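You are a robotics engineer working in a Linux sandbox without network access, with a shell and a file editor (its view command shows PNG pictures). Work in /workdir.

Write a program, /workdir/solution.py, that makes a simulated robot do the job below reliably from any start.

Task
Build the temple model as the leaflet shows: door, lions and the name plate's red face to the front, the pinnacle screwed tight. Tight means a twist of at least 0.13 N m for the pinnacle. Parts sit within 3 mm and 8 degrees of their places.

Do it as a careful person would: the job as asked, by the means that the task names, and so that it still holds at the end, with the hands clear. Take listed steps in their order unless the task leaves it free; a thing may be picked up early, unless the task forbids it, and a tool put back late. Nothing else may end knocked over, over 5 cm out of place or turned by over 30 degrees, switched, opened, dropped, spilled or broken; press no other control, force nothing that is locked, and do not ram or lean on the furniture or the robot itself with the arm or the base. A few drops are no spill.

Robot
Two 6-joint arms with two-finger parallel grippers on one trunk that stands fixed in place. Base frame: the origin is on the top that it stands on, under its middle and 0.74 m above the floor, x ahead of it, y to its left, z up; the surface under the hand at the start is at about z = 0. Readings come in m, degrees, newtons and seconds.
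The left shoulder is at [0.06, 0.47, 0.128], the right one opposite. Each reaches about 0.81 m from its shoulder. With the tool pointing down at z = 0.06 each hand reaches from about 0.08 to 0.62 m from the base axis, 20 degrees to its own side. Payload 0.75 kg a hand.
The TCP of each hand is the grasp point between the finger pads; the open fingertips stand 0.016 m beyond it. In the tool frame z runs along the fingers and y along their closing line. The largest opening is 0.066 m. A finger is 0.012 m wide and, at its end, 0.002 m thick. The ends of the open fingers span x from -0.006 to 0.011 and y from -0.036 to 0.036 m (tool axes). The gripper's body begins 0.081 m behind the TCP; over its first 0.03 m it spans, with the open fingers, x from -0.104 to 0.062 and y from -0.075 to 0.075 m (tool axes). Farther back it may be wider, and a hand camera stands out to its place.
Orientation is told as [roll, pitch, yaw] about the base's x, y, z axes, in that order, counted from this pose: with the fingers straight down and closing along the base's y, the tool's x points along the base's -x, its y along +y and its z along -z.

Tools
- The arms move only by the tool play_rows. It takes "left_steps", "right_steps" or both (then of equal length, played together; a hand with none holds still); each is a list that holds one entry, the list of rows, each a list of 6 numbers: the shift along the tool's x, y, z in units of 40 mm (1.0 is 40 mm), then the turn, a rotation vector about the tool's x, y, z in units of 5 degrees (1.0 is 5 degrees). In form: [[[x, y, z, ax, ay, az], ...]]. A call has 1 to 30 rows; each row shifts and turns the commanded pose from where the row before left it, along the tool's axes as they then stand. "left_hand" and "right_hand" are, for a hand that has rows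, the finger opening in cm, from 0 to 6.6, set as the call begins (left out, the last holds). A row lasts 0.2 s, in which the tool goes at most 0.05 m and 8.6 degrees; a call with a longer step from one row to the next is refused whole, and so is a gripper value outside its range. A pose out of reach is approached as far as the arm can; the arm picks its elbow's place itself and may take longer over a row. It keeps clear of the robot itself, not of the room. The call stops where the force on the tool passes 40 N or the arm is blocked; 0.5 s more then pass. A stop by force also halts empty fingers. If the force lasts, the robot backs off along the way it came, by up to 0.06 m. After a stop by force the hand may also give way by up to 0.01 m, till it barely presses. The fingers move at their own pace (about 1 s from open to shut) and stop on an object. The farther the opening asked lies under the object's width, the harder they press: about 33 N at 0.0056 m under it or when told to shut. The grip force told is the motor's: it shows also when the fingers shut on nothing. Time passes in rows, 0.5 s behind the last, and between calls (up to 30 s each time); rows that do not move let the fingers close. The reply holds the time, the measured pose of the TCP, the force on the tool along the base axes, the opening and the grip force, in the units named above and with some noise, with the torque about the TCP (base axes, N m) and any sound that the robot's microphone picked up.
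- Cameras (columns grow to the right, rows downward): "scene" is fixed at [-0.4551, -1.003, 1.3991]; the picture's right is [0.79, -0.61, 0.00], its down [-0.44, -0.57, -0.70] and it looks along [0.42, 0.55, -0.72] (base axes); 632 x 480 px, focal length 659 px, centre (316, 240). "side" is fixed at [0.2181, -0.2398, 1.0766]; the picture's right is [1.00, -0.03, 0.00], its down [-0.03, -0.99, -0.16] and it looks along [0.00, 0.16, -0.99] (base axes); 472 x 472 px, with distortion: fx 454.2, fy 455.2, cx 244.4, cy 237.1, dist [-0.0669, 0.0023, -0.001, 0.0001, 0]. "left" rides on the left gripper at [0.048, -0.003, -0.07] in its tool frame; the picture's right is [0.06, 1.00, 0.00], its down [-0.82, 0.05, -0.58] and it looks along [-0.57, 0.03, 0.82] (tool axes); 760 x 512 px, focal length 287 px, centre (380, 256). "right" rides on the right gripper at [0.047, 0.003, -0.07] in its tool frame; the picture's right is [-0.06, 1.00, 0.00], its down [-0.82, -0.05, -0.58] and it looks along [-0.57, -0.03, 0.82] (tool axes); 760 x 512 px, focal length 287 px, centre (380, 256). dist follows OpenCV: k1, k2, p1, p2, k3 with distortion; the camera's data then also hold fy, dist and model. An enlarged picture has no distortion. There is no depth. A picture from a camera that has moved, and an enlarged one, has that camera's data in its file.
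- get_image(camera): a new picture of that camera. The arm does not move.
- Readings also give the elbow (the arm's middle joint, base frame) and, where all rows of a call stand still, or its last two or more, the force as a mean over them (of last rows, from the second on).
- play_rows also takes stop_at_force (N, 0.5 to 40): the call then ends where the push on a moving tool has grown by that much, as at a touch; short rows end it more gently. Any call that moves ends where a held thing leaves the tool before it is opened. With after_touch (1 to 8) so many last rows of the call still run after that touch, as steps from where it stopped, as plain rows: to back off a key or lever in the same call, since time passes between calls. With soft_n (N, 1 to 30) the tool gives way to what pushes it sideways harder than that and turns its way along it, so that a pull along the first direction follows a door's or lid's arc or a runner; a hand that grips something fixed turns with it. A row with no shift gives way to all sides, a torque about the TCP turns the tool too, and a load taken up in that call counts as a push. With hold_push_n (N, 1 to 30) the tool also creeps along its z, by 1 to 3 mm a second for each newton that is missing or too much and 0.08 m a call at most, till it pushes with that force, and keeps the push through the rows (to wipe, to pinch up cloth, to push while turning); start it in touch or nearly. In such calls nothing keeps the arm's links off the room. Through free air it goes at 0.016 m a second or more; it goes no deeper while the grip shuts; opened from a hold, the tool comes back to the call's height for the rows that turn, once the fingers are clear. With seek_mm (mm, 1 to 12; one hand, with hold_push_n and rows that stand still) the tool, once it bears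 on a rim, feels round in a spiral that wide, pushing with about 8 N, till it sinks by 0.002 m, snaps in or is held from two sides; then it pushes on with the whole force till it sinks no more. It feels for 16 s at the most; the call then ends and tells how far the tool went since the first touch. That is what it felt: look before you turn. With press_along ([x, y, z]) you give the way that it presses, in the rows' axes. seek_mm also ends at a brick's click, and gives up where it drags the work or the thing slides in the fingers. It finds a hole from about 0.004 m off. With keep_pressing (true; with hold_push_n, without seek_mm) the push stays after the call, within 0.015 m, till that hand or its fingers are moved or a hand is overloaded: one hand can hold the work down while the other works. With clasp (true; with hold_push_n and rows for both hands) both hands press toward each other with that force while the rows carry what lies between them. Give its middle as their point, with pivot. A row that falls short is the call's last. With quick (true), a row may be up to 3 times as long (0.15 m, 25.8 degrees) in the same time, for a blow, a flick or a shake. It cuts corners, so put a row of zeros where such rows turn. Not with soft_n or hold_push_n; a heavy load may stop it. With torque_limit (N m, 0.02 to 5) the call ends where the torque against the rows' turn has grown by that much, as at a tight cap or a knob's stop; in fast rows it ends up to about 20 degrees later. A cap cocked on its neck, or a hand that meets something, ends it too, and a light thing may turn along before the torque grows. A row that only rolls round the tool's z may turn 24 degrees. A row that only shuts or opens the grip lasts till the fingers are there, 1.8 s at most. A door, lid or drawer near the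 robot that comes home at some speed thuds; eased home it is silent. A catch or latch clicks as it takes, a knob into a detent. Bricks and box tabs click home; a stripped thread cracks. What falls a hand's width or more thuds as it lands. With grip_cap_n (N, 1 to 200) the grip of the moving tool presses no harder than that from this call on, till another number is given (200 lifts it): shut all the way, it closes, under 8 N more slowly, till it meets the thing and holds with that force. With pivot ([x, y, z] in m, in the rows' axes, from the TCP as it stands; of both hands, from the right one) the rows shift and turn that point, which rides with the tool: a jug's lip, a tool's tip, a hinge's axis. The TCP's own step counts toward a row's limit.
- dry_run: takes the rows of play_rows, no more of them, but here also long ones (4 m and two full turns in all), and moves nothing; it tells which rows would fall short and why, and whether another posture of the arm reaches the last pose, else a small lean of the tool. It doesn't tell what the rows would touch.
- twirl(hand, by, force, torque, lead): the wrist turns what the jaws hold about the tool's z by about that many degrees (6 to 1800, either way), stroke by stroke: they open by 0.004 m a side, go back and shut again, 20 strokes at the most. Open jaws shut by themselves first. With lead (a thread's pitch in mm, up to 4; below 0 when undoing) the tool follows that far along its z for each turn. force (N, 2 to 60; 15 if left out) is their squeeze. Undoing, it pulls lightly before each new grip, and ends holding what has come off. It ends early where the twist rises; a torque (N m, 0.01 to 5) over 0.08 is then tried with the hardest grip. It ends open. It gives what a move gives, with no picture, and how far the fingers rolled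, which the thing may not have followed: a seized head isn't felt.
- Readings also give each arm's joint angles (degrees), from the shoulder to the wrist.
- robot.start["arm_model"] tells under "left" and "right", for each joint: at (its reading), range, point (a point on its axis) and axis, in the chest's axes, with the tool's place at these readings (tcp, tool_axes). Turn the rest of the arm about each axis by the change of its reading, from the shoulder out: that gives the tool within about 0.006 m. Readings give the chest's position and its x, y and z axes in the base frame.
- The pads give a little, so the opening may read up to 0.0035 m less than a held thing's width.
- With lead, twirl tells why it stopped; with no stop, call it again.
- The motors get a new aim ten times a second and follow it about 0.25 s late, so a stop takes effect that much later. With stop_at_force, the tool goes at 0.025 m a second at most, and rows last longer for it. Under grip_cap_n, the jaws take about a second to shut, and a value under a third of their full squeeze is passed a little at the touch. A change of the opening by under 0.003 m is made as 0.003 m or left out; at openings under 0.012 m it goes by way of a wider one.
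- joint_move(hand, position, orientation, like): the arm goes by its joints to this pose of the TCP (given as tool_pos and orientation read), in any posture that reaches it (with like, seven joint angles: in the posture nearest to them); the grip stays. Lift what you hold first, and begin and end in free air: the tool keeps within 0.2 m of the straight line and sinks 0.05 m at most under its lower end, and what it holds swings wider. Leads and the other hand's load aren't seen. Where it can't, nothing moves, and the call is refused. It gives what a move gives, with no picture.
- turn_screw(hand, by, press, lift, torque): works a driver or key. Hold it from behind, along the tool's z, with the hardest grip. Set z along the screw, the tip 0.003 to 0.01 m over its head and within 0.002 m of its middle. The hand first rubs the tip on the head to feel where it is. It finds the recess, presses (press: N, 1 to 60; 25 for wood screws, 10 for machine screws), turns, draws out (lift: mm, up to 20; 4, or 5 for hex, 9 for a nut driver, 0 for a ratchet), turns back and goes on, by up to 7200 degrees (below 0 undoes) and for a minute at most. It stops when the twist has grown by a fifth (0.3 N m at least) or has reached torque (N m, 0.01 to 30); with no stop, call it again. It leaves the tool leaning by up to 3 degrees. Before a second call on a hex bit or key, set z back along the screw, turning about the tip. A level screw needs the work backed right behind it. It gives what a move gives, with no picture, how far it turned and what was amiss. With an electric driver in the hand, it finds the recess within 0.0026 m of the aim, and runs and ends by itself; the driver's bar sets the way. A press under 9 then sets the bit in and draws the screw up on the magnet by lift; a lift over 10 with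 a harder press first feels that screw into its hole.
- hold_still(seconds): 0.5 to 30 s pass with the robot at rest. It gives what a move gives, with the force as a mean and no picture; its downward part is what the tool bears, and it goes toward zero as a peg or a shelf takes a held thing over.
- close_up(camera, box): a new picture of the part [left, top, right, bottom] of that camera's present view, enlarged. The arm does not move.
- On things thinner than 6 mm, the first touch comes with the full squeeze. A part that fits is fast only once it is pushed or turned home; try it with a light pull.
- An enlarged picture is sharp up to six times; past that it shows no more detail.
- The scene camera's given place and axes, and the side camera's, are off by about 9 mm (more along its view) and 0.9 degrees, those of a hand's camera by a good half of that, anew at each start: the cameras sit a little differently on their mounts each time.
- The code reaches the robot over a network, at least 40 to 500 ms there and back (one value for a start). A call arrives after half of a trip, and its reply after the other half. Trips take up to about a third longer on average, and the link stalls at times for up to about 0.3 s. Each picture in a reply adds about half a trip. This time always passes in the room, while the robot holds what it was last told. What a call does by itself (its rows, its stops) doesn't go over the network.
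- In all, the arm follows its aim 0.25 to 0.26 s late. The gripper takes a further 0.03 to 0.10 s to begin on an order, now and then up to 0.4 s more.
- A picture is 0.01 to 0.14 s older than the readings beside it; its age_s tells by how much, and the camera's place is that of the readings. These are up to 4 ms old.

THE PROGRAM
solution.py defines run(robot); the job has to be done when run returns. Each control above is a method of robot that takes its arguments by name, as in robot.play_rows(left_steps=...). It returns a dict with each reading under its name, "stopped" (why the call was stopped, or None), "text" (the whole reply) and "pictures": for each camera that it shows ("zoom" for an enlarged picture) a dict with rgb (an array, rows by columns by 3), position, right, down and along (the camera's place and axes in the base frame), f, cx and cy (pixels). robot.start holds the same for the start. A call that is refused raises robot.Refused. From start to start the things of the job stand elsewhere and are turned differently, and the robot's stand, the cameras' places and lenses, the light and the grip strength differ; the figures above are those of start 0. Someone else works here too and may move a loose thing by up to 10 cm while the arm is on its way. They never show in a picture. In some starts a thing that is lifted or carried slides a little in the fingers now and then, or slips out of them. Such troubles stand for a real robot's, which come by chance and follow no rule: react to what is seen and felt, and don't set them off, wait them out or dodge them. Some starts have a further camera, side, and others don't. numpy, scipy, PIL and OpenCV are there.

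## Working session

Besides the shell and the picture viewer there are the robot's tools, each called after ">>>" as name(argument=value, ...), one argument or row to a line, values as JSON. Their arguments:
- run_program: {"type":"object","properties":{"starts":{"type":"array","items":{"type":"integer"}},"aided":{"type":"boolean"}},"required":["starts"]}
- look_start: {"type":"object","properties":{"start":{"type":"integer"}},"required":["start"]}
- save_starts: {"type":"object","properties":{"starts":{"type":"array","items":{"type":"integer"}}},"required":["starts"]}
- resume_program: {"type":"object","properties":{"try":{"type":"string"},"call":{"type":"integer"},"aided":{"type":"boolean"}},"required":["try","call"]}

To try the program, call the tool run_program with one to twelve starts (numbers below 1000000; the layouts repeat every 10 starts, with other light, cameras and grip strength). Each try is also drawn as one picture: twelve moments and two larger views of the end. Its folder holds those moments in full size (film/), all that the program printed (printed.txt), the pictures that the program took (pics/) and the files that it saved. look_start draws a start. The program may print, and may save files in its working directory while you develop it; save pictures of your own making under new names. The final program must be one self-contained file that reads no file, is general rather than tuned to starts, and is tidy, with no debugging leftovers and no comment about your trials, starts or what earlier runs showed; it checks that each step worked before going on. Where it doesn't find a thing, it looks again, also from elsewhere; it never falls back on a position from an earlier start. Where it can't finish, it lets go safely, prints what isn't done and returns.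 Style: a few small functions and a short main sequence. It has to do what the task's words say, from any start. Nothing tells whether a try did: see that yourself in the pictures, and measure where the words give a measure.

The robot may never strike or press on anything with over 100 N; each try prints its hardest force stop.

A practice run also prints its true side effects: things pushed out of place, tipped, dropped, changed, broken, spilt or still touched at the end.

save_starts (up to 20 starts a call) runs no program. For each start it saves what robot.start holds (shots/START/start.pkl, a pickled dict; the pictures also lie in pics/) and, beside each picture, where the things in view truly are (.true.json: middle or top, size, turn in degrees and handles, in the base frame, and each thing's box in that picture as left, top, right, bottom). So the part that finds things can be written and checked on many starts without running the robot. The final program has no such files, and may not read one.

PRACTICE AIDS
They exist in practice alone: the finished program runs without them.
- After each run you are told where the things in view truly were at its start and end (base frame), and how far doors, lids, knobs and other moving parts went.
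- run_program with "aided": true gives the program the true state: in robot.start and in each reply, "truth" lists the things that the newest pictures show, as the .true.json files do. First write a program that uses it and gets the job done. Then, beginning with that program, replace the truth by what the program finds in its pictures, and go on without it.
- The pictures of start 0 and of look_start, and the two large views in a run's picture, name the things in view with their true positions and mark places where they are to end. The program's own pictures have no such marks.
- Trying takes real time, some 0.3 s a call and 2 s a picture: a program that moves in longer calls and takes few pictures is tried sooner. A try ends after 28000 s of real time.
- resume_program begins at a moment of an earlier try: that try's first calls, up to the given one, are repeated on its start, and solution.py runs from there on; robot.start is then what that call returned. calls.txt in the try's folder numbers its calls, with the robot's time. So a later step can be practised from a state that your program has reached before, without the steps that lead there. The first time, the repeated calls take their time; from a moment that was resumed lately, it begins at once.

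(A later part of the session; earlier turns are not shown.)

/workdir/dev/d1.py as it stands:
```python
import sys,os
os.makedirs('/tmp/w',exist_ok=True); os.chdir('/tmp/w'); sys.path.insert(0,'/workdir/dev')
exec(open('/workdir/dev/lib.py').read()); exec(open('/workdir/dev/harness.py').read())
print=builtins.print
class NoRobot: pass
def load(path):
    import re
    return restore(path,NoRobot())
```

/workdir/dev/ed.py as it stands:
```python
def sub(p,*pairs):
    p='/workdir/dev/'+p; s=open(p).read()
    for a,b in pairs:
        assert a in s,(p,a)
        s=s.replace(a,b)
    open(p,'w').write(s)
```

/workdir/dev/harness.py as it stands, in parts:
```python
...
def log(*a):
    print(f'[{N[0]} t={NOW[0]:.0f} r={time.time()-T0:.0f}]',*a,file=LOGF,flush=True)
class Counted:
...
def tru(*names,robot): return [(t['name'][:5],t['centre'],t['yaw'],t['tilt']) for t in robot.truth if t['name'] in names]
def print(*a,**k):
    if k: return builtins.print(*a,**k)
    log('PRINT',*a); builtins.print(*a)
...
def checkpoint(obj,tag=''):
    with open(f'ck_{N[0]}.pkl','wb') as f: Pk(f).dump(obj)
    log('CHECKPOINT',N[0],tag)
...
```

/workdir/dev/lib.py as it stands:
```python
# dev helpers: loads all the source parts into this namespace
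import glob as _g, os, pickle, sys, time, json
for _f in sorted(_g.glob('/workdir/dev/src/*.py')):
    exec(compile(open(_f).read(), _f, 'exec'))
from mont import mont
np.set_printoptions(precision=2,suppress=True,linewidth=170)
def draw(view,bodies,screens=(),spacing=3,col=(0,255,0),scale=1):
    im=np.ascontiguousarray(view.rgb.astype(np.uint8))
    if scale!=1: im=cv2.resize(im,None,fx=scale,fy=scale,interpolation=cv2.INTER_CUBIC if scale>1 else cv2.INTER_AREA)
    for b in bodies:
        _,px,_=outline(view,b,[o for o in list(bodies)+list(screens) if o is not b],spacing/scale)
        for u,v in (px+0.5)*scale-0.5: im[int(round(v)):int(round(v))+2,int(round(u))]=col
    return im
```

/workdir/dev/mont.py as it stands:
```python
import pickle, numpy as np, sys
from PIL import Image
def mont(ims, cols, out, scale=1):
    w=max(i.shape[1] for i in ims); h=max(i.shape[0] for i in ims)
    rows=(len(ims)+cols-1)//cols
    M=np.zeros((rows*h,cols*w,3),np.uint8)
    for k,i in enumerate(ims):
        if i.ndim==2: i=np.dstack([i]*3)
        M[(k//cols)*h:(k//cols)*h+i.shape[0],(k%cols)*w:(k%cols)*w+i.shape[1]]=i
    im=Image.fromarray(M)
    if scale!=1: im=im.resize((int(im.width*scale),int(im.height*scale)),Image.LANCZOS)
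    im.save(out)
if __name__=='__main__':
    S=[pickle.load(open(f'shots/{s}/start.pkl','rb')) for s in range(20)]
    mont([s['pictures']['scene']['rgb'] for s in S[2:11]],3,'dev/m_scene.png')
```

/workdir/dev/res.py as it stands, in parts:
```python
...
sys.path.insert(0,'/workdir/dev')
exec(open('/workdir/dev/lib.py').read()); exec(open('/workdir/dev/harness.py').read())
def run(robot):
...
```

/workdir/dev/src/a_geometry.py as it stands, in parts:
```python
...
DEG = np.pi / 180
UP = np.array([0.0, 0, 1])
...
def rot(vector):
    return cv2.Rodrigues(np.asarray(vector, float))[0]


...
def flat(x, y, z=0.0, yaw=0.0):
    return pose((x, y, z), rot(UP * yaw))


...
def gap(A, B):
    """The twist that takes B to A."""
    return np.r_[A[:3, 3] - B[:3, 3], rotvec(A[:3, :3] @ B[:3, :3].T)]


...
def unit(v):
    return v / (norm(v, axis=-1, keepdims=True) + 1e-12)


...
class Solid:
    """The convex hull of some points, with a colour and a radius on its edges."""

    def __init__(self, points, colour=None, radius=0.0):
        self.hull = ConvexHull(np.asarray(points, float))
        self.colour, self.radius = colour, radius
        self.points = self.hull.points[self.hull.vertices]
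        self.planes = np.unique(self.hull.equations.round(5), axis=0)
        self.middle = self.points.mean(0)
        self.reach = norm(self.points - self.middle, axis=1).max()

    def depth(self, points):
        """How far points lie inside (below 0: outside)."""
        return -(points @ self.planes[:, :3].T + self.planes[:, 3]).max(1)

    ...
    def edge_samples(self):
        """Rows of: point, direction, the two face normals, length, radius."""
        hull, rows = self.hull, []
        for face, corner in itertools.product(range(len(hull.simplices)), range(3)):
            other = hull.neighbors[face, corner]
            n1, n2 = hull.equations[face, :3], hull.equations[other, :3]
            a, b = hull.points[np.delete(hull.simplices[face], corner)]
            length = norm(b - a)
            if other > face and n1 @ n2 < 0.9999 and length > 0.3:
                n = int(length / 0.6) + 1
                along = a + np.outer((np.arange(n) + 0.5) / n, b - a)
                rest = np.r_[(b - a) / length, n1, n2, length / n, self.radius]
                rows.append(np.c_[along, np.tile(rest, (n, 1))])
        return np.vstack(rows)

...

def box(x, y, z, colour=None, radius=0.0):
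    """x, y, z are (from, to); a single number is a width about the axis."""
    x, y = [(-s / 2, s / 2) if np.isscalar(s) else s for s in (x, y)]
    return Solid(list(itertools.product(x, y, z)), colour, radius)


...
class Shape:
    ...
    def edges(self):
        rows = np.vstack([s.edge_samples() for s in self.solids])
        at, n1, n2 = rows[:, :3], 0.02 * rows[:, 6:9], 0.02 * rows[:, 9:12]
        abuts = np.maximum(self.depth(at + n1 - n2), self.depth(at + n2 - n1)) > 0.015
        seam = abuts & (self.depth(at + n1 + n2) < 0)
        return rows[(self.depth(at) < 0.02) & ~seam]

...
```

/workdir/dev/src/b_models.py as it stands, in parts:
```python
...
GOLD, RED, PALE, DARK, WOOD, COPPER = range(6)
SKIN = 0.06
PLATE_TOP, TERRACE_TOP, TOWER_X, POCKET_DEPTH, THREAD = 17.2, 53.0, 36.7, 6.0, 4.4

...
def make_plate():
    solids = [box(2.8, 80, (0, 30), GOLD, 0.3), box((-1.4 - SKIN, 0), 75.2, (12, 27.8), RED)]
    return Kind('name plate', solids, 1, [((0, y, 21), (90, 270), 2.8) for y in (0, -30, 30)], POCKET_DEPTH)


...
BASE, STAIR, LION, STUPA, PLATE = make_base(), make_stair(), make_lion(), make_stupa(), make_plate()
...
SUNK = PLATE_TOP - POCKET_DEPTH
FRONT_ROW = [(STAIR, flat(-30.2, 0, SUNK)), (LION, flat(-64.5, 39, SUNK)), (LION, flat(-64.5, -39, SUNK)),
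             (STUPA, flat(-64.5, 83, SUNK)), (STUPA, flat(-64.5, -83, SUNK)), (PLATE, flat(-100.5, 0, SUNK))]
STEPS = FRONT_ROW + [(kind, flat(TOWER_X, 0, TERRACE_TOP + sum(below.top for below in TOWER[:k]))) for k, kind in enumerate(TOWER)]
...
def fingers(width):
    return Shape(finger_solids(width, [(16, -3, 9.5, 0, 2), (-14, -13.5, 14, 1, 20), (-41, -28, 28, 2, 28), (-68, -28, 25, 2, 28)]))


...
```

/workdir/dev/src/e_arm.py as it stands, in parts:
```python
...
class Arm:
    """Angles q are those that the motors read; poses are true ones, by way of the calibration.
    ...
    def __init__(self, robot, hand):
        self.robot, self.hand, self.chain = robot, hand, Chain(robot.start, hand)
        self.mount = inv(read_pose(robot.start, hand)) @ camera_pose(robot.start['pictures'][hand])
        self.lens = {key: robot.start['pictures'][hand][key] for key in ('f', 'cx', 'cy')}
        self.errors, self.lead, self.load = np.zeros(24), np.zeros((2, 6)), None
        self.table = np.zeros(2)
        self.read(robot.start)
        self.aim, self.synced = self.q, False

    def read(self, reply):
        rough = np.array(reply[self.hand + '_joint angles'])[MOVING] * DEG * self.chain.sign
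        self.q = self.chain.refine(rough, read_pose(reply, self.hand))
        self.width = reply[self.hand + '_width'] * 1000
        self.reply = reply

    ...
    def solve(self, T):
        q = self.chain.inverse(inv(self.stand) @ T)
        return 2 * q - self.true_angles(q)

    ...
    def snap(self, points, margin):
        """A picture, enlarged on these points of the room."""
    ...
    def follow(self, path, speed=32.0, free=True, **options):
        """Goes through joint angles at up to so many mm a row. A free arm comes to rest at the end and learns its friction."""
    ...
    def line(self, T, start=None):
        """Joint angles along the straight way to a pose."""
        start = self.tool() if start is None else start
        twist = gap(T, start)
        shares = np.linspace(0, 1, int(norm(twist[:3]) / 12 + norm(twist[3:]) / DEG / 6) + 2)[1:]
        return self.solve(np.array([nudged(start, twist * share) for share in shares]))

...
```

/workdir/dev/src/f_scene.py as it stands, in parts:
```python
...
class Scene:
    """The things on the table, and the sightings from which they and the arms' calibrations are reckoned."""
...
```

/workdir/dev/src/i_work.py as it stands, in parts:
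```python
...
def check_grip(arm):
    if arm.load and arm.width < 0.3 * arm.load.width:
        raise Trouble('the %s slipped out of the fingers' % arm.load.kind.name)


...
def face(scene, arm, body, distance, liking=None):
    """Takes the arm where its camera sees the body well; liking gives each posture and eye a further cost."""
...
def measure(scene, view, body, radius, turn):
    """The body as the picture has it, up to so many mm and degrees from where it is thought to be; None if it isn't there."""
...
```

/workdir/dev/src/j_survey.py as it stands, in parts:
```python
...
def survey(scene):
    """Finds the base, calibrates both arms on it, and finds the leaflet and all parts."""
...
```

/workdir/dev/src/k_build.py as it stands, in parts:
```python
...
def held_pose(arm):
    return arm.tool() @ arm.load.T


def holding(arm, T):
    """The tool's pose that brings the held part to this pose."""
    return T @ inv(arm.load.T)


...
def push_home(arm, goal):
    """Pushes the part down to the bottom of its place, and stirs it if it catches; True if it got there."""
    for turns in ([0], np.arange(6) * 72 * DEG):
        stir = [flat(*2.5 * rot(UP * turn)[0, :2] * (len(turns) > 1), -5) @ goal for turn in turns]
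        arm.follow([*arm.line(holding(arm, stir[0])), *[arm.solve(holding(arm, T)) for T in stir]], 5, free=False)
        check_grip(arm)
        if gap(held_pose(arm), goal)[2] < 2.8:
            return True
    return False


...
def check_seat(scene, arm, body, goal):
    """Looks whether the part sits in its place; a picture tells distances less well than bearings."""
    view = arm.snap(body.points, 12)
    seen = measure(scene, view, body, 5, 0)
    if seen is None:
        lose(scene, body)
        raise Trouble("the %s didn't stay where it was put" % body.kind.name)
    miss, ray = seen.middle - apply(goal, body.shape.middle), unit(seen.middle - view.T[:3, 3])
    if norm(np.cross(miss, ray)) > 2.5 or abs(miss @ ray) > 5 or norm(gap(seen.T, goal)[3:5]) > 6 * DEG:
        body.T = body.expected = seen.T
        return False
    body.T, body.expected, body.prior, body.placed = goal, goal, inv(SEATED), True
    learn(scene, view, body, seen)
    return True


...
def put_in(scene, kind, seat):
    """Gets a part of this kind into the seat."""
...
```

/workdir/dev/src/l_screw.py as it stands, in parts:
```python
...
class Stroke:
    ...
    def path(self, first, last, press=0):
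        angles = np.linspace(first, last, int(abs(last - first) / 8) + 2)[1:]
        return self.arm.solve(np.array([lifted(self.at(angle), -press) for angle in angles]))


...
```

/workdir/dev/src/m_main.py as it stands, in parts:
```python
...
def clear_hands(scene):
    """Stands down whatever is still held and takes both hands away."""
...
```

```bash
cd /workdir/dev; cat show.py ed.py pl1.py; sed -n 1,60p ../runs/020_start40/printed.txt | cut -c1-200; ls ../runs/020_start40 | grep -v "^fit_\|^view_\|^ck_"; du -sh ../runs; df -h /workdir | tail -1
```

```text
import sys,glob,cv2,numpy as np
sys.path.insert(0,'/workdir/dev')
from mont import mont
d=glob.glob(f'/workdir/runs/{sys.argv[1]}*')[0]; ims=[]
for n in sys.argv[2].split(','):
    for k in (range(int(n.split('-')[0]),int(n.split('-')[1])+1) if '-' in n else [int(n)]):
        for f in glob.glob(f'{d}/fit_{k:03d}_*'):
            im=cv2.imread(f)[...,::-1]; s=float(sys.argv[4]) if len(sys.argv)>4 else .7
            im=np.ascontiguousarray(cv2.resize(im,None,fx=s,fy=s,interpolation=cv2.INTER_AREA)); cv2.putText(im,str(k),(5,20),0,.7,(0,255,255),2); ims.append(im)
mont(ims,int(sys.argv[3]) if len(sys.argv)>3 else 3,'/workdir/dev/m.png')
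def sub(p,*pairs):
    p='/workdir/dev/'+p; s=open(p).read()
    for a,b in pairs:
        assert a in s,(p,a)
        s=s.replace(a,b)
    open(p,'w').write(s)
# planner feasibility over the layouts, with the target moved
exec(open('/workdir/dev/d1.py').read())
import collections
class R0:
    def __init__(s,st): s.start=st
def layout(n):
    st=pickle.load(open(f'/workdir/shots/{n}/start.pkl','rb')); r=R0(st); scene=Scene([Arm(r,h) for h in('left','right')])
    seen={}
    for f in _g.glob(f'/workdir/shots/{n}/pics/*.true.json'):
        for t in json.load(open(f))['things']: seen[t['name'],tuple(t['centre'])]=t
    for t in seen.values():
        if t['name'] not in NAMES: continue
        k=NAMES[t['name']]; T=truthT(t)
        if t['tilt']>30: T=T@k.rests[1]
        b=scene.add(k,T)
        if k is BASE: scene.base=b
    if scene.base is None: scene.base=scene.add(BASE,flat(328,-150))
    for a in scene.arms: a.q=a.solve(PARKED[a.hand])
    return scene
_plan=[]
def dry(scene,body,seat):
    chain=[]
    for leg in range(4):
        try: arm,g,goal,direct=next_move(scene,body,seat)
        except Trouble: return chain+['FAIL'],body
        G=grasps_of(body.kind)[0][g]
        chain.append(f"{arm.hand[0]}{round(np.arccos(-(body.T@G)[2,2])/DEG)}>{round(np.arccos(-(goal@G)[2,2])/DEG)}")
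        if direct: return chain,body
        body=scene.move(body,flat(*goal[:2,3],0,yaw_of(goal)) if goal[2,2]>.8 else goal)
    return chain+['LOOP'],body
if __name__=='__main__':
  rng=np.random.default_rng(int(sys.argv[2]))
  for n in eval(sys.argv[1]):
    scene=layout(n); out=[]
    for kind,seat in STEPS:
        loose=[b for b in scene.things if b.kind is kind and not b.placed]
        if not loose: out.append(f'no {kind.name}'); b=scene.add(kind,scene.base.T@seat); b.placed=True; continue
        body=min(loose, key=lambda body: norm(body.middle - apply(scene.base.T, seat[:3, 3])))
        if int(sys.argv[2]) and kind is not PLATE:
            spots=free_spots(scene,body,body.T[:3,3]+rng.normal(size=3)*10,70)
            if len(spots): body=scene.move(body,pose((*(spots[rng.integers(len(spots))]-body.T[:2,3]),0))@body.T)
        at=body.T[:2,3].round()
        chain,body=dry(scene,body,seat)
        if len(chain)>1 or chain==['FAIL'] or int(chain[0].split('>')[1])>30: out.append(f'{kind.name}{at}:'+','.join(chain))
        body=scene.move(body,scene.base.T@seat); body.placed=True
    print(n,'; '.join(out),flush=True)
calls.txt
film
film.png
log.txt
pics
printed.txt
solution.py
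3.2G	../runs
/dev/vda        252G  4.8G   77G   6% /
```

```bash
cd /workdir/dev; python show.py 020_start40 89,90,92,96 2 0.9; cp m.png m2.png; python show.py 020_start43 90,91,92,98,108,110 3 0.65
```

```text
(no output)
```

View /workdir/dev/m2.png

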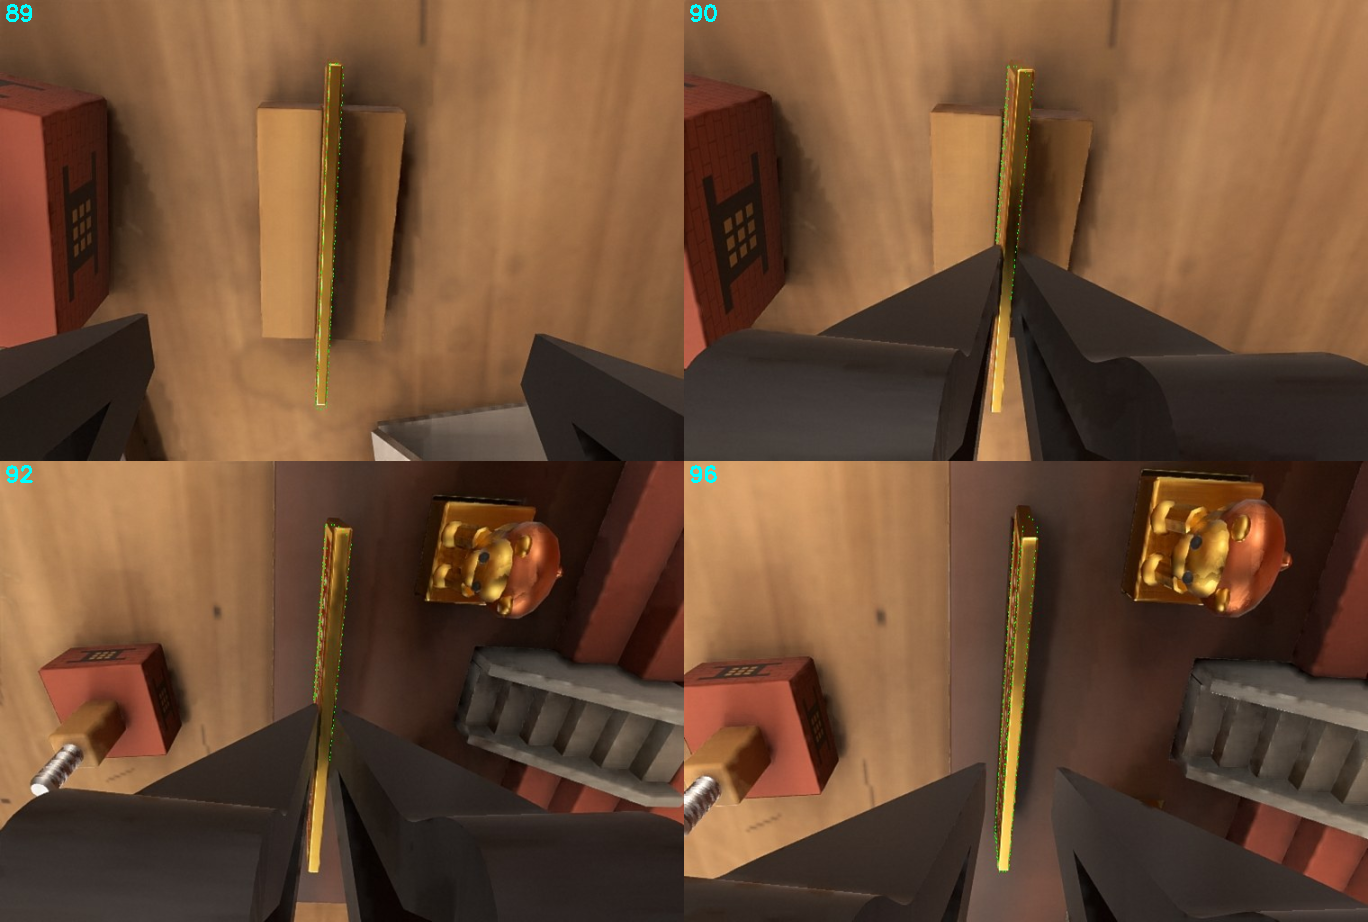

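View /workdir/dev/m.png

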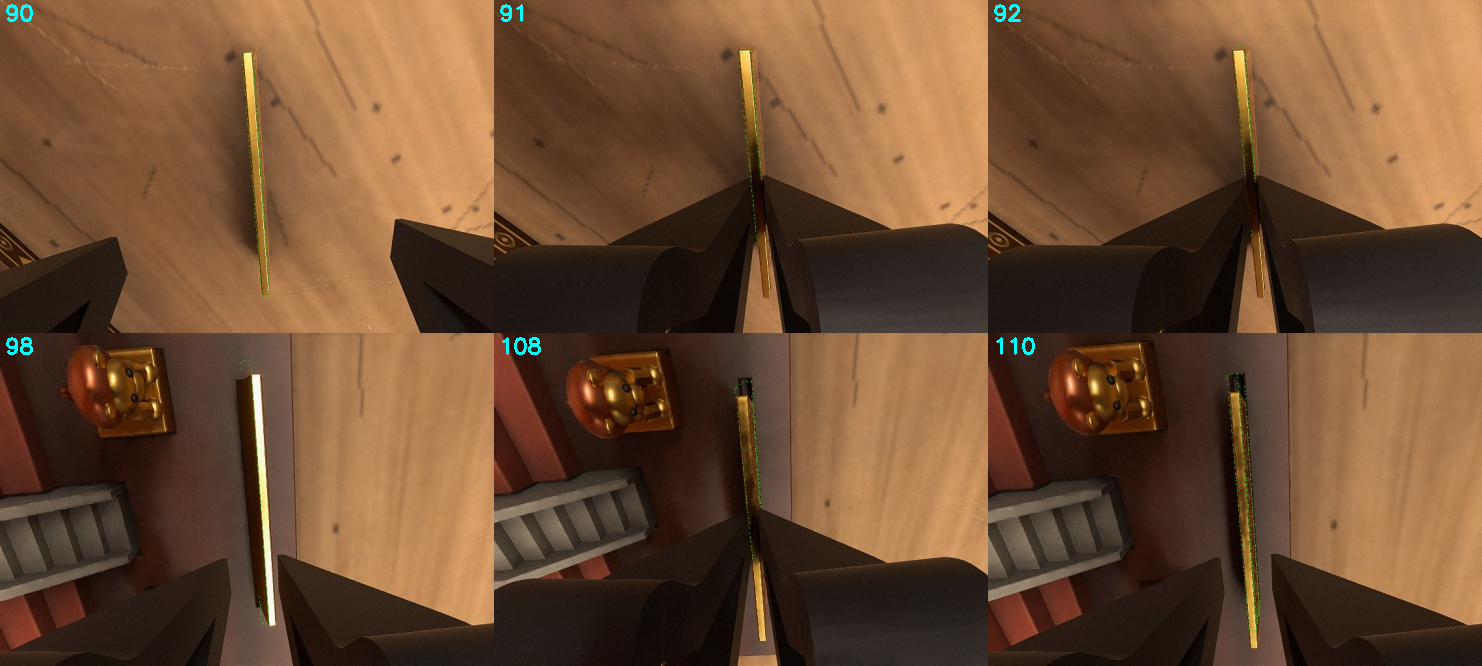

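```bash
cd /workdir/runs/020_start47; ls pics | head -5; ls pics | wc -l; ls film; head -5 calls.txt | cut -c1-200; python - <<'E'
import json,glob
for s in (40,43,47,48):
    seen=[]
    for f in sorted(glob.glob(f'/workdir/runs/020_start{s}/pics/*.true.json')):
        for t in json.load(open(f))['things']:
            if t['name']=='temple base':
                k=(tuple(t['centre']),t['yaw'])
                if not seen or seen[-1][1]!=k: seen.append((f.split('/')[-1],k))
    print(s,seen[:10])
E
cat /workdir/shots/0/pics/*scene.true.json | head -c 1500
```

```text
000_left.json
000_left.png
000_right.json
000_right.png
000_scene.json
260
00_0s.png
01_44s.png
02_82s.png
03_128s.png
04_213s.png
05_308s.png
06_485s.png
07_681s.png
08_895s.png
09_1045s.png
10_1222s.png
11_1404s.png
1 1.4 s joint_move
2 5.6 s play_rows
3 6.7 s joint_move
4 9.6 s play_rows
5 9.9 s close_up
40 []
43 []
47 []
48 []
{"time_s": 0.0, "things": [{"name": "stair", "centre": [0.176, 0.106, 0.025], "size": [0.026, 0.047, 0.049], "yaw": -74.0, "tilt": 0, "foot_top_z": [0.0, 0.049], "box": [245, 250, 263, 275]}, {"name": "guardian lion", "centre": [0.292, 0.137, 0.025], "size": [0.022, 0.022, 0.05], "yaw": -24.0, "tilt": 0, "foot_top_z": [0.0, 0.05], "box": [276, 233, 285, 248]}, {"name": "guardian lion", "centre": [0.174, 0.184, 0.025], "size": [0.022, 0.022, 0.05], "yaw": -53.0, "tilt": 0, "foot_top_z": [0.0, 0.05], "box": [233, 241, 243, 256]}, {"name": "little stupa", "centre": [0.524, 0.204, 0.025], "size": [0.022, 0.022, 0.05], "yaw": -70.0, "tilt": 0, "foot_top_z": [0.0, 0.05], "box": [324, 191, 331, 205]}, {"name": "little stupa", "centre": [0.075, 0.014, 0.025], "size": [0.022, 0.022, 0.05], "yaw": 23.0, "tilt": 0, "foot_top_z": [0.0, 0.05], "box": [235, 294, 247, 309]}, {"name": "name plate",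 "centre": [0.468, 0.092, 0.02], "size": [0.08, 0.003, 0.03], "yaw": -97.0, "tilt": 0, "foot_top_z": [0.005, 0.035]}, {"name": "ground storey", "centre": [0.381, 0.11, 0.041], "size": [0.054, 0.054, 0.082], "yaw": -17.0, "tilt": 0, "foot_top_z": [0.0, 0.082], "box": [299, 215, 322, 246]}, {"name": "large roof", "centre": [0.182, -0.268, 0.015], "size": [0.125, 0.125, 0.029], "yaw": -105.0, "tilt": 0, "foot_top_z": [0.0, 0.029], "box": [305, 329, 369, 382]}, {"name": "middle storey", "centre": [0.304, 0.198, 0.03], "size": [0.042, 0.042, 0.059], "yaw": -52.0, "tilt": 0, "foot_top_z": [0.0, 0.059], "
```

```bash
cd /workdir/runs; cat 020_start4*/log.txt | awk '/ down /{d=$0} /CHECKPOINT.*step/{sub(/.*step [0-9]+ /,"",$0); print $0, d}' | sed 's/\[[0-9]* t=[0-9]* r=[0-9]*\]//' | python3 -c "
import sys,re,collections
D=collections.defaultdict(list)
for l in sys.stdin:
    name=l.split(' down')[0].strip(); v=re.findall(r'-?\d+\.?\d*',l.split('down')[1]); D[name].append(round(float(v[2]),1))
for k,v in D.items(): print(k,v)
"; grep -h "settle False" 020_start4*/log.txt | wc -l; grep -h "settle True" 020_start4*/log.txt | wc -l; grep -c "settle False" 020_start4*/log.txt
```

```text
stair [-0.2, -0.3, 0.9, -1.4, -0.1, -0.7, -0.3, 0.6, -0.3, 0.1]
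lion [0.3, -0.1, 0.6, 0.6, 1.0, 1.2, -0.0, -0.2, 1.2, 1.4, 0.7, 0.3, 0.6, 0.3, 0.4, 0.7, 0.7, 0.4, 0.8, 0.6]
stupa [0.9, -0.1, 1.9, 0.9, 1.1, 1.1, 0.7, 0.3, 1.1, 0.3, 0.6, 0.7, 1.0, 0.2, 0.7, 0.3, 1.0, 0.9, 1.1, 1.2]
name plate [1.5, -2.5, -2.4, -0.2, -1.9, -2.6, -5.5, -1.1, -1.9]
ground storey [0.4, 0.2, 0.4, 0.5, 1.3, 0.3, 0.6, 0.9, 0.7]
large roof [0.6, 0.6, 0.9, 0.1, 0.6, 0.3, 0.3, 0.2, 0.7]
middle storey [0.0, 0.0, -0.0, -0.4, 0.9, -0.3, 0.5, -0.5, 0.2]
middle roof [1.1, 1.2, 1.6, 0.7, 1.1, 0.9, 1.3, 0.9, 1.6]
top storey [-0.4, 0.8, -0.4, -0.1, 0.1, -0.4, 0.3, -1.0, 0.2]
small roof [-0.7, -0.5, -0.0, -1.1, -0.7, -0.3, -0.5, -0.4, -0.6]
lotus ring [0.4, 0.2, -0.2, -0.3, 1.0, 0.3, -0.8, 0.1, -0.5]
pinnacle [-0.4, -0.4, -0.4, -1.2, 0.1, -0.4, -0.7, -0.5, -0.8]
75
284
020_start40/log.txt:11
020_start41/log.txt:3
020_start42/log.txt:2
020_start43/log.txt:3
020_start44/log.txt:2
020_start45/log.txt:6
020_start46/log.txt:22
020_start47/log.txt:10
020_start48/log.txt:9
020_start49/log.txt:7
```

```bash
cd /workdir/dev; cp -r src old/src_021; cat > _e.py <<'E'
from ed import sub
sub('src/a_geometry.py',
('''    """The convex hull of some points, with a colour and a radius on its edges."""

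    def __init__(self, points, colour=None, radius=0.0):
        self.hull = ConvexHull(np.asarray(points, float))
        self.colour, self.radius = colour, radius
''','''    """The convex hull of some points, with a colour, a radius on its edges and the least length that an edge counts for."""

    def __init__(self, points, colour=None, radius=0.0, least=0.0):
        self.hull = ConvexHull(np.asarray(points, float))
        self.colour, self.radius, self.least = colour, radius, least
'''),
('''                n = int(length / 0.6) + 1
''','''                n = int(max(length, self.least) / 0.6) + 1
'''),
('n1, n2, length / n, self.radius]','n1, n2, max(length, self.least) / n, self.radius]'),
('def box(x, y, z, colour=None, radius=0.0):','def box(x, y, z, *style):'),
('product(x, y, z)), colour, radius)','product(x, y, z)), *style)'))
sub('src/b_models.py',
('PLATE_TOP, TERRACE_TOP, TOWER_X, POCKET_DEPTH, THREAD = 17.2, 53.0, 36.7, 6.0, 4.4','PLATE_TOP, TERRACE_TOP, TOWER_X, POCKET_DEPTH, SLOT_DEPTH, THREAD = 17.2, 53.0, 36.7, 6.0, 8.2, 4.4'),
('box(2.8, 80, (0, 30), GOLD, 0.3)','box(2.8, 80, (0, 30), GOLD, 0.3, 20)'),
('for y in (0, -30, 30)], POCKET_DEPTH)','for y in (0, -30, 30)], SLOT_DEPTH)'),
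('(PLATE, flat(-100.5, 0, SUNK))','(PLATE, flat(-100.5, 0, PLATE_TOP - SLOT_DEPTH))'),
('(-14, -13.5, 14, 1, 20), (-41, -28, 28, 2, 28), (-68, -28, 25, 2, 28)','(-14, -13.5, 14, 3, 20), (-41, -28, 28, 4, 28), (-68, -28, 25, 4, 28)'))
sub('src/e_arm.py',
('''                self.aim, self.synced = self.q, False
                return False
''','''                self.aim, self.synced = self.q, False
                return False
            self.synced &= 'out of reach' not in self.reply['text']
'''))
sub('src/k_build.py',
('''    for turns in ([0], np.arange(6) * 72 * DEG):
        stir = [flat(*2.5 * rot(UP * turn)[0, :2] * (len(turns) > 1), -5) @ goal for turn in turns]
        arm.follow([*arm.line(holding(arm, stir[0])), *[arm.solve(holding(arm, T)) for T in stir]], 5, free=False)
        check_grip(arm)
        if gap(held_pose(arm), goal)[2] < 2.8:
''','''    for x, y in [(0, 0), (0, 2.5), (0, -2.5)] + ([(0, 5), (0, -5)] if arm.load.kind is PLATE else [(2.5, 0), (-2.5, 0)]):
        arm.follow(arm.line(holding(arm, goal @ flat(x, y, -5))), 5, free=False)
        check_grip(arm)
        if gap(held_pose(arm), goal)[2] < 2.4:
'''),
('''    view = arm.snap(body.points, 12)
    seen = measure(scene, view, body, 5, 0)
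''','''    if body.kind is PLATE:
        face(scene, arm, body, 130, lambda q, eyes: 15 * np.maximum(-0.7, unit(eyes - body.middle) @ goal[:3, 0]))
    view = arm.snap(body.points, 12)
    seen = measure(scene, view, body, 5, 0)
'''))
E
python _e.py; cat > ../solution.py <<'E'
import sys
sys.path.insert(0,'/workdir/dev')
exec(open('/workdir/dev/lib.py').read()); exec(open('/workdir/dev/harness.py').read())
ERR=[0]; _ins=insert
def insert(arm,goal):
    arm.load.T=arm.load.T@flat(0,ERR[0]); return _ins(arm,goal)
def run(robot):
    robot=Counted(robot)
    try:
        scene=Scene([Arm(robot,h) for h in('left','right')])
        survey(scene); checkpoint(scene,'survey')
        kind,seat=STEPS[5]
        for e in (0,2,-2,3.5,-3.5,0):
            ERR[0]=e; log('ERR',e)
            put_in(scene,kind,seat); checkpoint(scene,f'step 5 {kind.name}')
            log('TRUTH',tru('name plate','temple base',robot=robot))
            next(b for b in scene.things if b.kind is PLATE).placed=False
        log('DONE')
    except Exception:
        import traceback; log(traceback.format_exc()); checkpoint(scene,'failed')
    clear_hands(scene)
E
python -c "exec(open('lib.py').read()); print(len(PLATE.shape.edges))"
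```

```text
1182
```

>>> run_program(
  starts=[40,43,44,47],
  aided=true,
)

```text
start 40: the program ran to its end; ended at 920 s after 491 calls; force stops 0; side effects: none; picture: runs/022_start40/film.png
truly, at the start (base frame, m): stair middle [0.176, 0.106, 0.025], turned -74.0 degrees; guardian lion middle [0.292, 0.137, 0.025], turned -24.0 degrees; guardian lion middle [0.174, 0.184, 0.025], turned -53.0 degrees; little stupa middle [0.524, 0.204, 0.025], turned -70.0 degrees; little stupa middle [0.075, 0.014, 0.025], turned 23.0 degrees; name plate middle [0.468, 0.092, 0.02], turned -97.0 degrees; ground storey middle [0.381, 0.11, 0.041], turned -17.0 degrees; large roof middle [0.182, -0.268, 0.015], turned -105.0 degrees; middle storey middle [0.304, 0.198, 0.03], turned -52.0 degrees; middle roof middle [0.403, -0.248, 0.013], turned -85.0 degrees; top storey middle [0.109, -0.064, 0.032], turned 96.0 degrees; small roof middle [0.365, -0.427, 0.013], turned 147.0 degrees; lotus ring middle [0.442, -0.16, 0.004], turned 136.0 degrees; pinnacle middle [0.264, -0.385, 0.02], turned -120.0 degrees; temple base middle [0.278, -0.05, 0.033], turned -90.0 degrees; slotted block middle [0.468, 0.092, 0.007], turned -97.0 degrees
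truly, at the end (base frame, m): stair middle [0.176, 0.106, 0.025], turned -74.0 degrees; guardian lion middle [0.292, 0.137, 0.025], turned -24.0 degrees; guardian lion middle [0.174, 0.184, 0.025], turned -53.0 degrees; little stupa middle [0.524, 0.204, 0.025], turned -70.0 degrees; little stupa middle [0.075, 0.014, 0.025], turned 23.0 degrees; name plate middle [0.176, -0.031, 0.03], turned -90.0 degrees; ground storey middle [0.381, 0.11, 0.041], turned -17.0 degrees; large roof middle [0.182, -0.268, 0.015], turned -105.0 degrees; middle storey middle [0.304, 0.198, 0.03], turned -52.0 degrees; middle roof middle [0.403, -0.248, 0.013], turned -85.0 degrees; top storey middle [0.109, -0.064, 0.032], turned 96.0 degrees; small roof middle [0.365, -0.427, 0.013], turned 147.0 degrees; lotus ring middle [0.442, -0.16, 0.004], turned 136.0 degrees; pinnacle middle [0.264, -0.385, 0.02], turned -120.0 degrees; hand bell middle [0.61, -0.62, 0.068], turned -125.0 degrees; timber offcut middle [0.61, 0.53, 0.018], turned -55.0 degrees
the name plate won't go into its place
the name plate didn't stay where it was put
the name plate can't be taken where it is
the name plate can't be taken where it is
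the name plate can't be taken where it is
the name plate can't be taken where it is
the name plate can't be taken where it is
the name plate can't be taken where it is

start 43: the program ran to its end; ended at 1122 s after 510 calls; force stops 0; side effects: none; picture: runs/022_start43/film.png
truly, at the start (base frame, m): stair middle [0.126, -0.061, 0.025], turned -69.0 degrees; guardian lion middle [0.142, 0.003, 0.025], turned 26.0 degrees; guardian lion middle [0.221, 0.185, 0.025], turned 166.0 degrees; little stupa middle [0.534, 0.113, 0.025], turned -129.0 degrees; little stupa middle [0.504, 0.243, 0.025], turned -139.0 degrees; name plate middle [0.596, -0.007, 0.02], turned -77.0 degrees; ground storey middle [0.337, 0.035, 0.041], turned -95.0 degrees; large roof middle [0.28, -0.368, 0.015], turned -88.0 degrees; middle storey middle [0.237, 0.099, 0.03], turned -99.0 degrees; middle roof middle [0.442, -0.349, 0.013], turned -150.0 degrees; top storey middle [0.404, 0.085, 0.032], turned 112.0 degrees; small roof middle [0.462, -0.542, 0.013], turned -161.0 degrees; lotus ring middle [0.198, -0.461, 0.004], turned 92.0 degrees; pinnacle middle [0.126, -0.342, 0.02], turned -92.0 degrees; timber offcut middle [0.66, 0.43, 0.018], turned -55.0 degrees; temple base middle [0.328, -0.15, 0.033], turned -90.0 degrees
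truly, at the end (base frame, m): stair middle [0.126, -0.061, 0.025], turned -69.0 degrees; guardian lion middle [0.142, 0.003, 0.025], turned 26.0 degrees; guardian lion middle [0.221, 0.185, 0.025], turned 166.0 degrees; little stupa middle [0.534, 0.113, 0.025], turned -129.0 degrees; little stupa middle [0.504, 0.243, 0.025], turned -139.0 degrees; name plate middle [0.227, -0.146, 0.029], turned -89.0 degrees; ground storey middle [0.337, 0.035, 0.041], turned -95.0 degrees; large roof middle [0.28, -0.368, 0.015], turned -88.0 degrees; middle storey middle [0.237, 0.099, 0.03], turned -99.0 degrees; middle roof middle [0.442, -0.349, 0.013], turned -150.0 degrees; top storey middle [0.404, 0.085, 0.032], turned 112.0 degrees; small roof middle [0.462, -0.542, 0.013], turned -161.0 degrees; lotus ring middle [0.198, -0.461, 0.004], turned 92.0 degrees; pinnacle middle [0.126, -0.342, 0.02], turned -92.0 degrees; timber offcut middle [0.66, 0.43, 0.018], turned -55.0 degrees
the name plate didn't stay where it was put
the name plate is nowhere to be seen
the name plate is not where it was
the name plate is not where it was
the front of the name plate can't be made out
the front of the name plate can't be made out

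start 44: the program ran to its end; ended at 300 s after 154 calls; force stops 0; side effects: none; picture: runs/022_start44/film.png
truly, at the start (base frame, m): stair middle [0.148, -0.046, 0.025], turned -118.0 degrees; guardian lion middle [0.353, 0.061, 0.025], turned -36.0 degrees; guardian lion middle [0.28, 0.138, 0.025], turned -110.0 degrees; little stupa middle [0.138, -0.169, 0.025], turned -134.0 degrees; little stupa middle [0.328, 0.177, 0.025], turned -75.0 degrees; name plate middle [0.524, 0.032, 0.02], turned -119.0 degrees; ground storey middle [0.407, 0.217, 0.041], turned -39.0 degrees; large roof middle [0.234, -0.364, 0.015], turned -96.0 degrees; middle storey middle [0.519, 0.141, 0.03], turned 123.0 degrees; middle roof middle [0.351, -0.599, 0.013], turned -96.0 degrees; top storey middle [0.232, 0.076, 0.032], turned -94.0 degrees; small roof middle [0.389, -0.358, 0.013], turned -15.0 degrees; lotus ring middle [0.465, -0.509, 0.004], turned -70.0 degrees; pinnacle middle [0.188, -0.509, 0.02], turned -123.0 degrees; temple base middle [0.328, -0.15, 0.033], turned -90.0 degrees; timber offcut middle [0.66, 0.43, 0.018], turned -55.0 degrees
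truly, at the end (base frame, m): stair middle [0.148, -0.046, 0.025], turned -118.0 degrees; guardian lion middle [0.353, 0.061, 0.025], turned -36.0 degrees; guardian lion middle [0.28, 0.138, 0.025], turned -110.0 degrees; little stupa middle [0.138, -0.169, 0.025], turned -134.0 degrees; little stupa middle [0.328, 0.177, 0.025], turned -75.0 degrees; name plate middle [0.524, 0.032, 0.02], turned -119.0 degrees; ground storey middle [0.407, 0.217, 0.041], turned -39.0 degrees; large roof middle [0.234, -0.364, 0.015], turned -96.0 degrees; middle storey middle [0.519, 0.141, 0.03], turned 123.0 degrees; middle roof middle [0.351, -0.599, 0.013], turned -96.0 degrees; top storey middle [0.232, 0.076, 0.032], turned -94.0 degrees; small roof middle [0.389, -0.358, 0.013], turned -15.0 degrees; lotus ring middle [0.465, -0.509, 0.004], turned -70.0 degrees; pinnacle middle [0.188, -0.509, 0.02], turned -123.0 degrees; timber offcut middle [0.66, 0.43, 0.018], turned -55.0 degrees
the name plate can't be taken where it is
the name plate can't be taken where it is
the name plate can't be taken where it is
the name plate can't be taken where it is
the name plate can't be taken where it is
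the name plate can't be taken where it is
the name plate can't be taken where it is
the name plate can't be taken where it is

start 47: the program ran to its end; ended at 966 s after 503 calls; force stops 0; side effects: none; picture: runs/022_start47/film.png
truly, at the start (base frame, m): stair middle [0.257, 0.095, 0.025], turned -92.0 degrees; guardian lion middle [0.135, 0.075, 0.025], turned -103.0 degrees; guardian lion middle [0.347, 0.123, 0.025], turned -27.0 degrees; little stupa middle [0.416, 0.134, 0.025], turned 113.0 degrees; little stupa middle [0.298, 0.165, 0.025], turned 174.0 degrees; name plate middle [0.524, 0.177, 0.02], turned -94.0 degrees; ground storey middle [0.65, 0.172, 0.041], turned -15.0 degrees; large roof middle [0.05, -0.191, 0.015], turned 20.0 degrees; middle storey middle [0.06, 0.143, 0.03], turned -18.0 degrees; middle roof middle [0.271, -0.263, 0.013], turned 54.0 degrees; top storey middle [0.424, 0.257, 0.032], turned -108.0 degrees; small roof middle [0.404, -0.433, 0.013], turned 29.0 degrees; lotus ring middle [0.221, -0.431, 0.004], turned 125.0 degrees; pinnacle middle [0.274, -0.417, 0.02], turned -102.0 degrees; temple base middle [0.328, -0.05, 0.033], turned -90.0 degrees; slotted block middle [0.524, 0.177, 0.007], turned -94.0 degrees
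truly, at the end (base frame, m): stair middle [0.257, 0.095, 0.025], turned -92.0 degrees; guardian lion middle [0.135, 0.075, 0.025], turned -103.0 degrees; guardian lion middle [0.347, 0.123, 0.025], turned -27.0 degrees; little stupa middle [0.416, 0.134, 0.025], turned 113.0 degrees; little stupa middle [0.298, 0.165, 0.025], turned 174.0 degrees; name plate middle [0.183, -0.052, 0.002], turned -87.0 degrees; ground storey middle [0.65, 0.172, 0.041], turned -15.0 degrees; large roof middle [0.05, -0.191, 0.015], turned 20.0 degrees; middle storey middle [0.06, 0.143, 0.03], turned -18.0 degrees; middle roof middle [0.271, -0.263, 0.013], turned 54.0 degrees; top storey middle [0.424, 0.257, 0.032], turned -108.0 degrees; small roof middle [0.404, -0.433, 0.013], turned 29.0 degrees; lotus ring middle [0.221, -0.431, 0.004], turned 125.0 degrees; pinnacle middle [0.274, -0.417, 0.02], turned -102.0 degrees; hand bell middle [0.66, -0.62, 0.068], turned -125.0 degrees; timber offcut middle [0.66, 0.53, 0.018], turned -55.0 degrees
the name plate didn't stay where it was put
the name plate can't be taken where it is
the name plate can't be taken where it is
```

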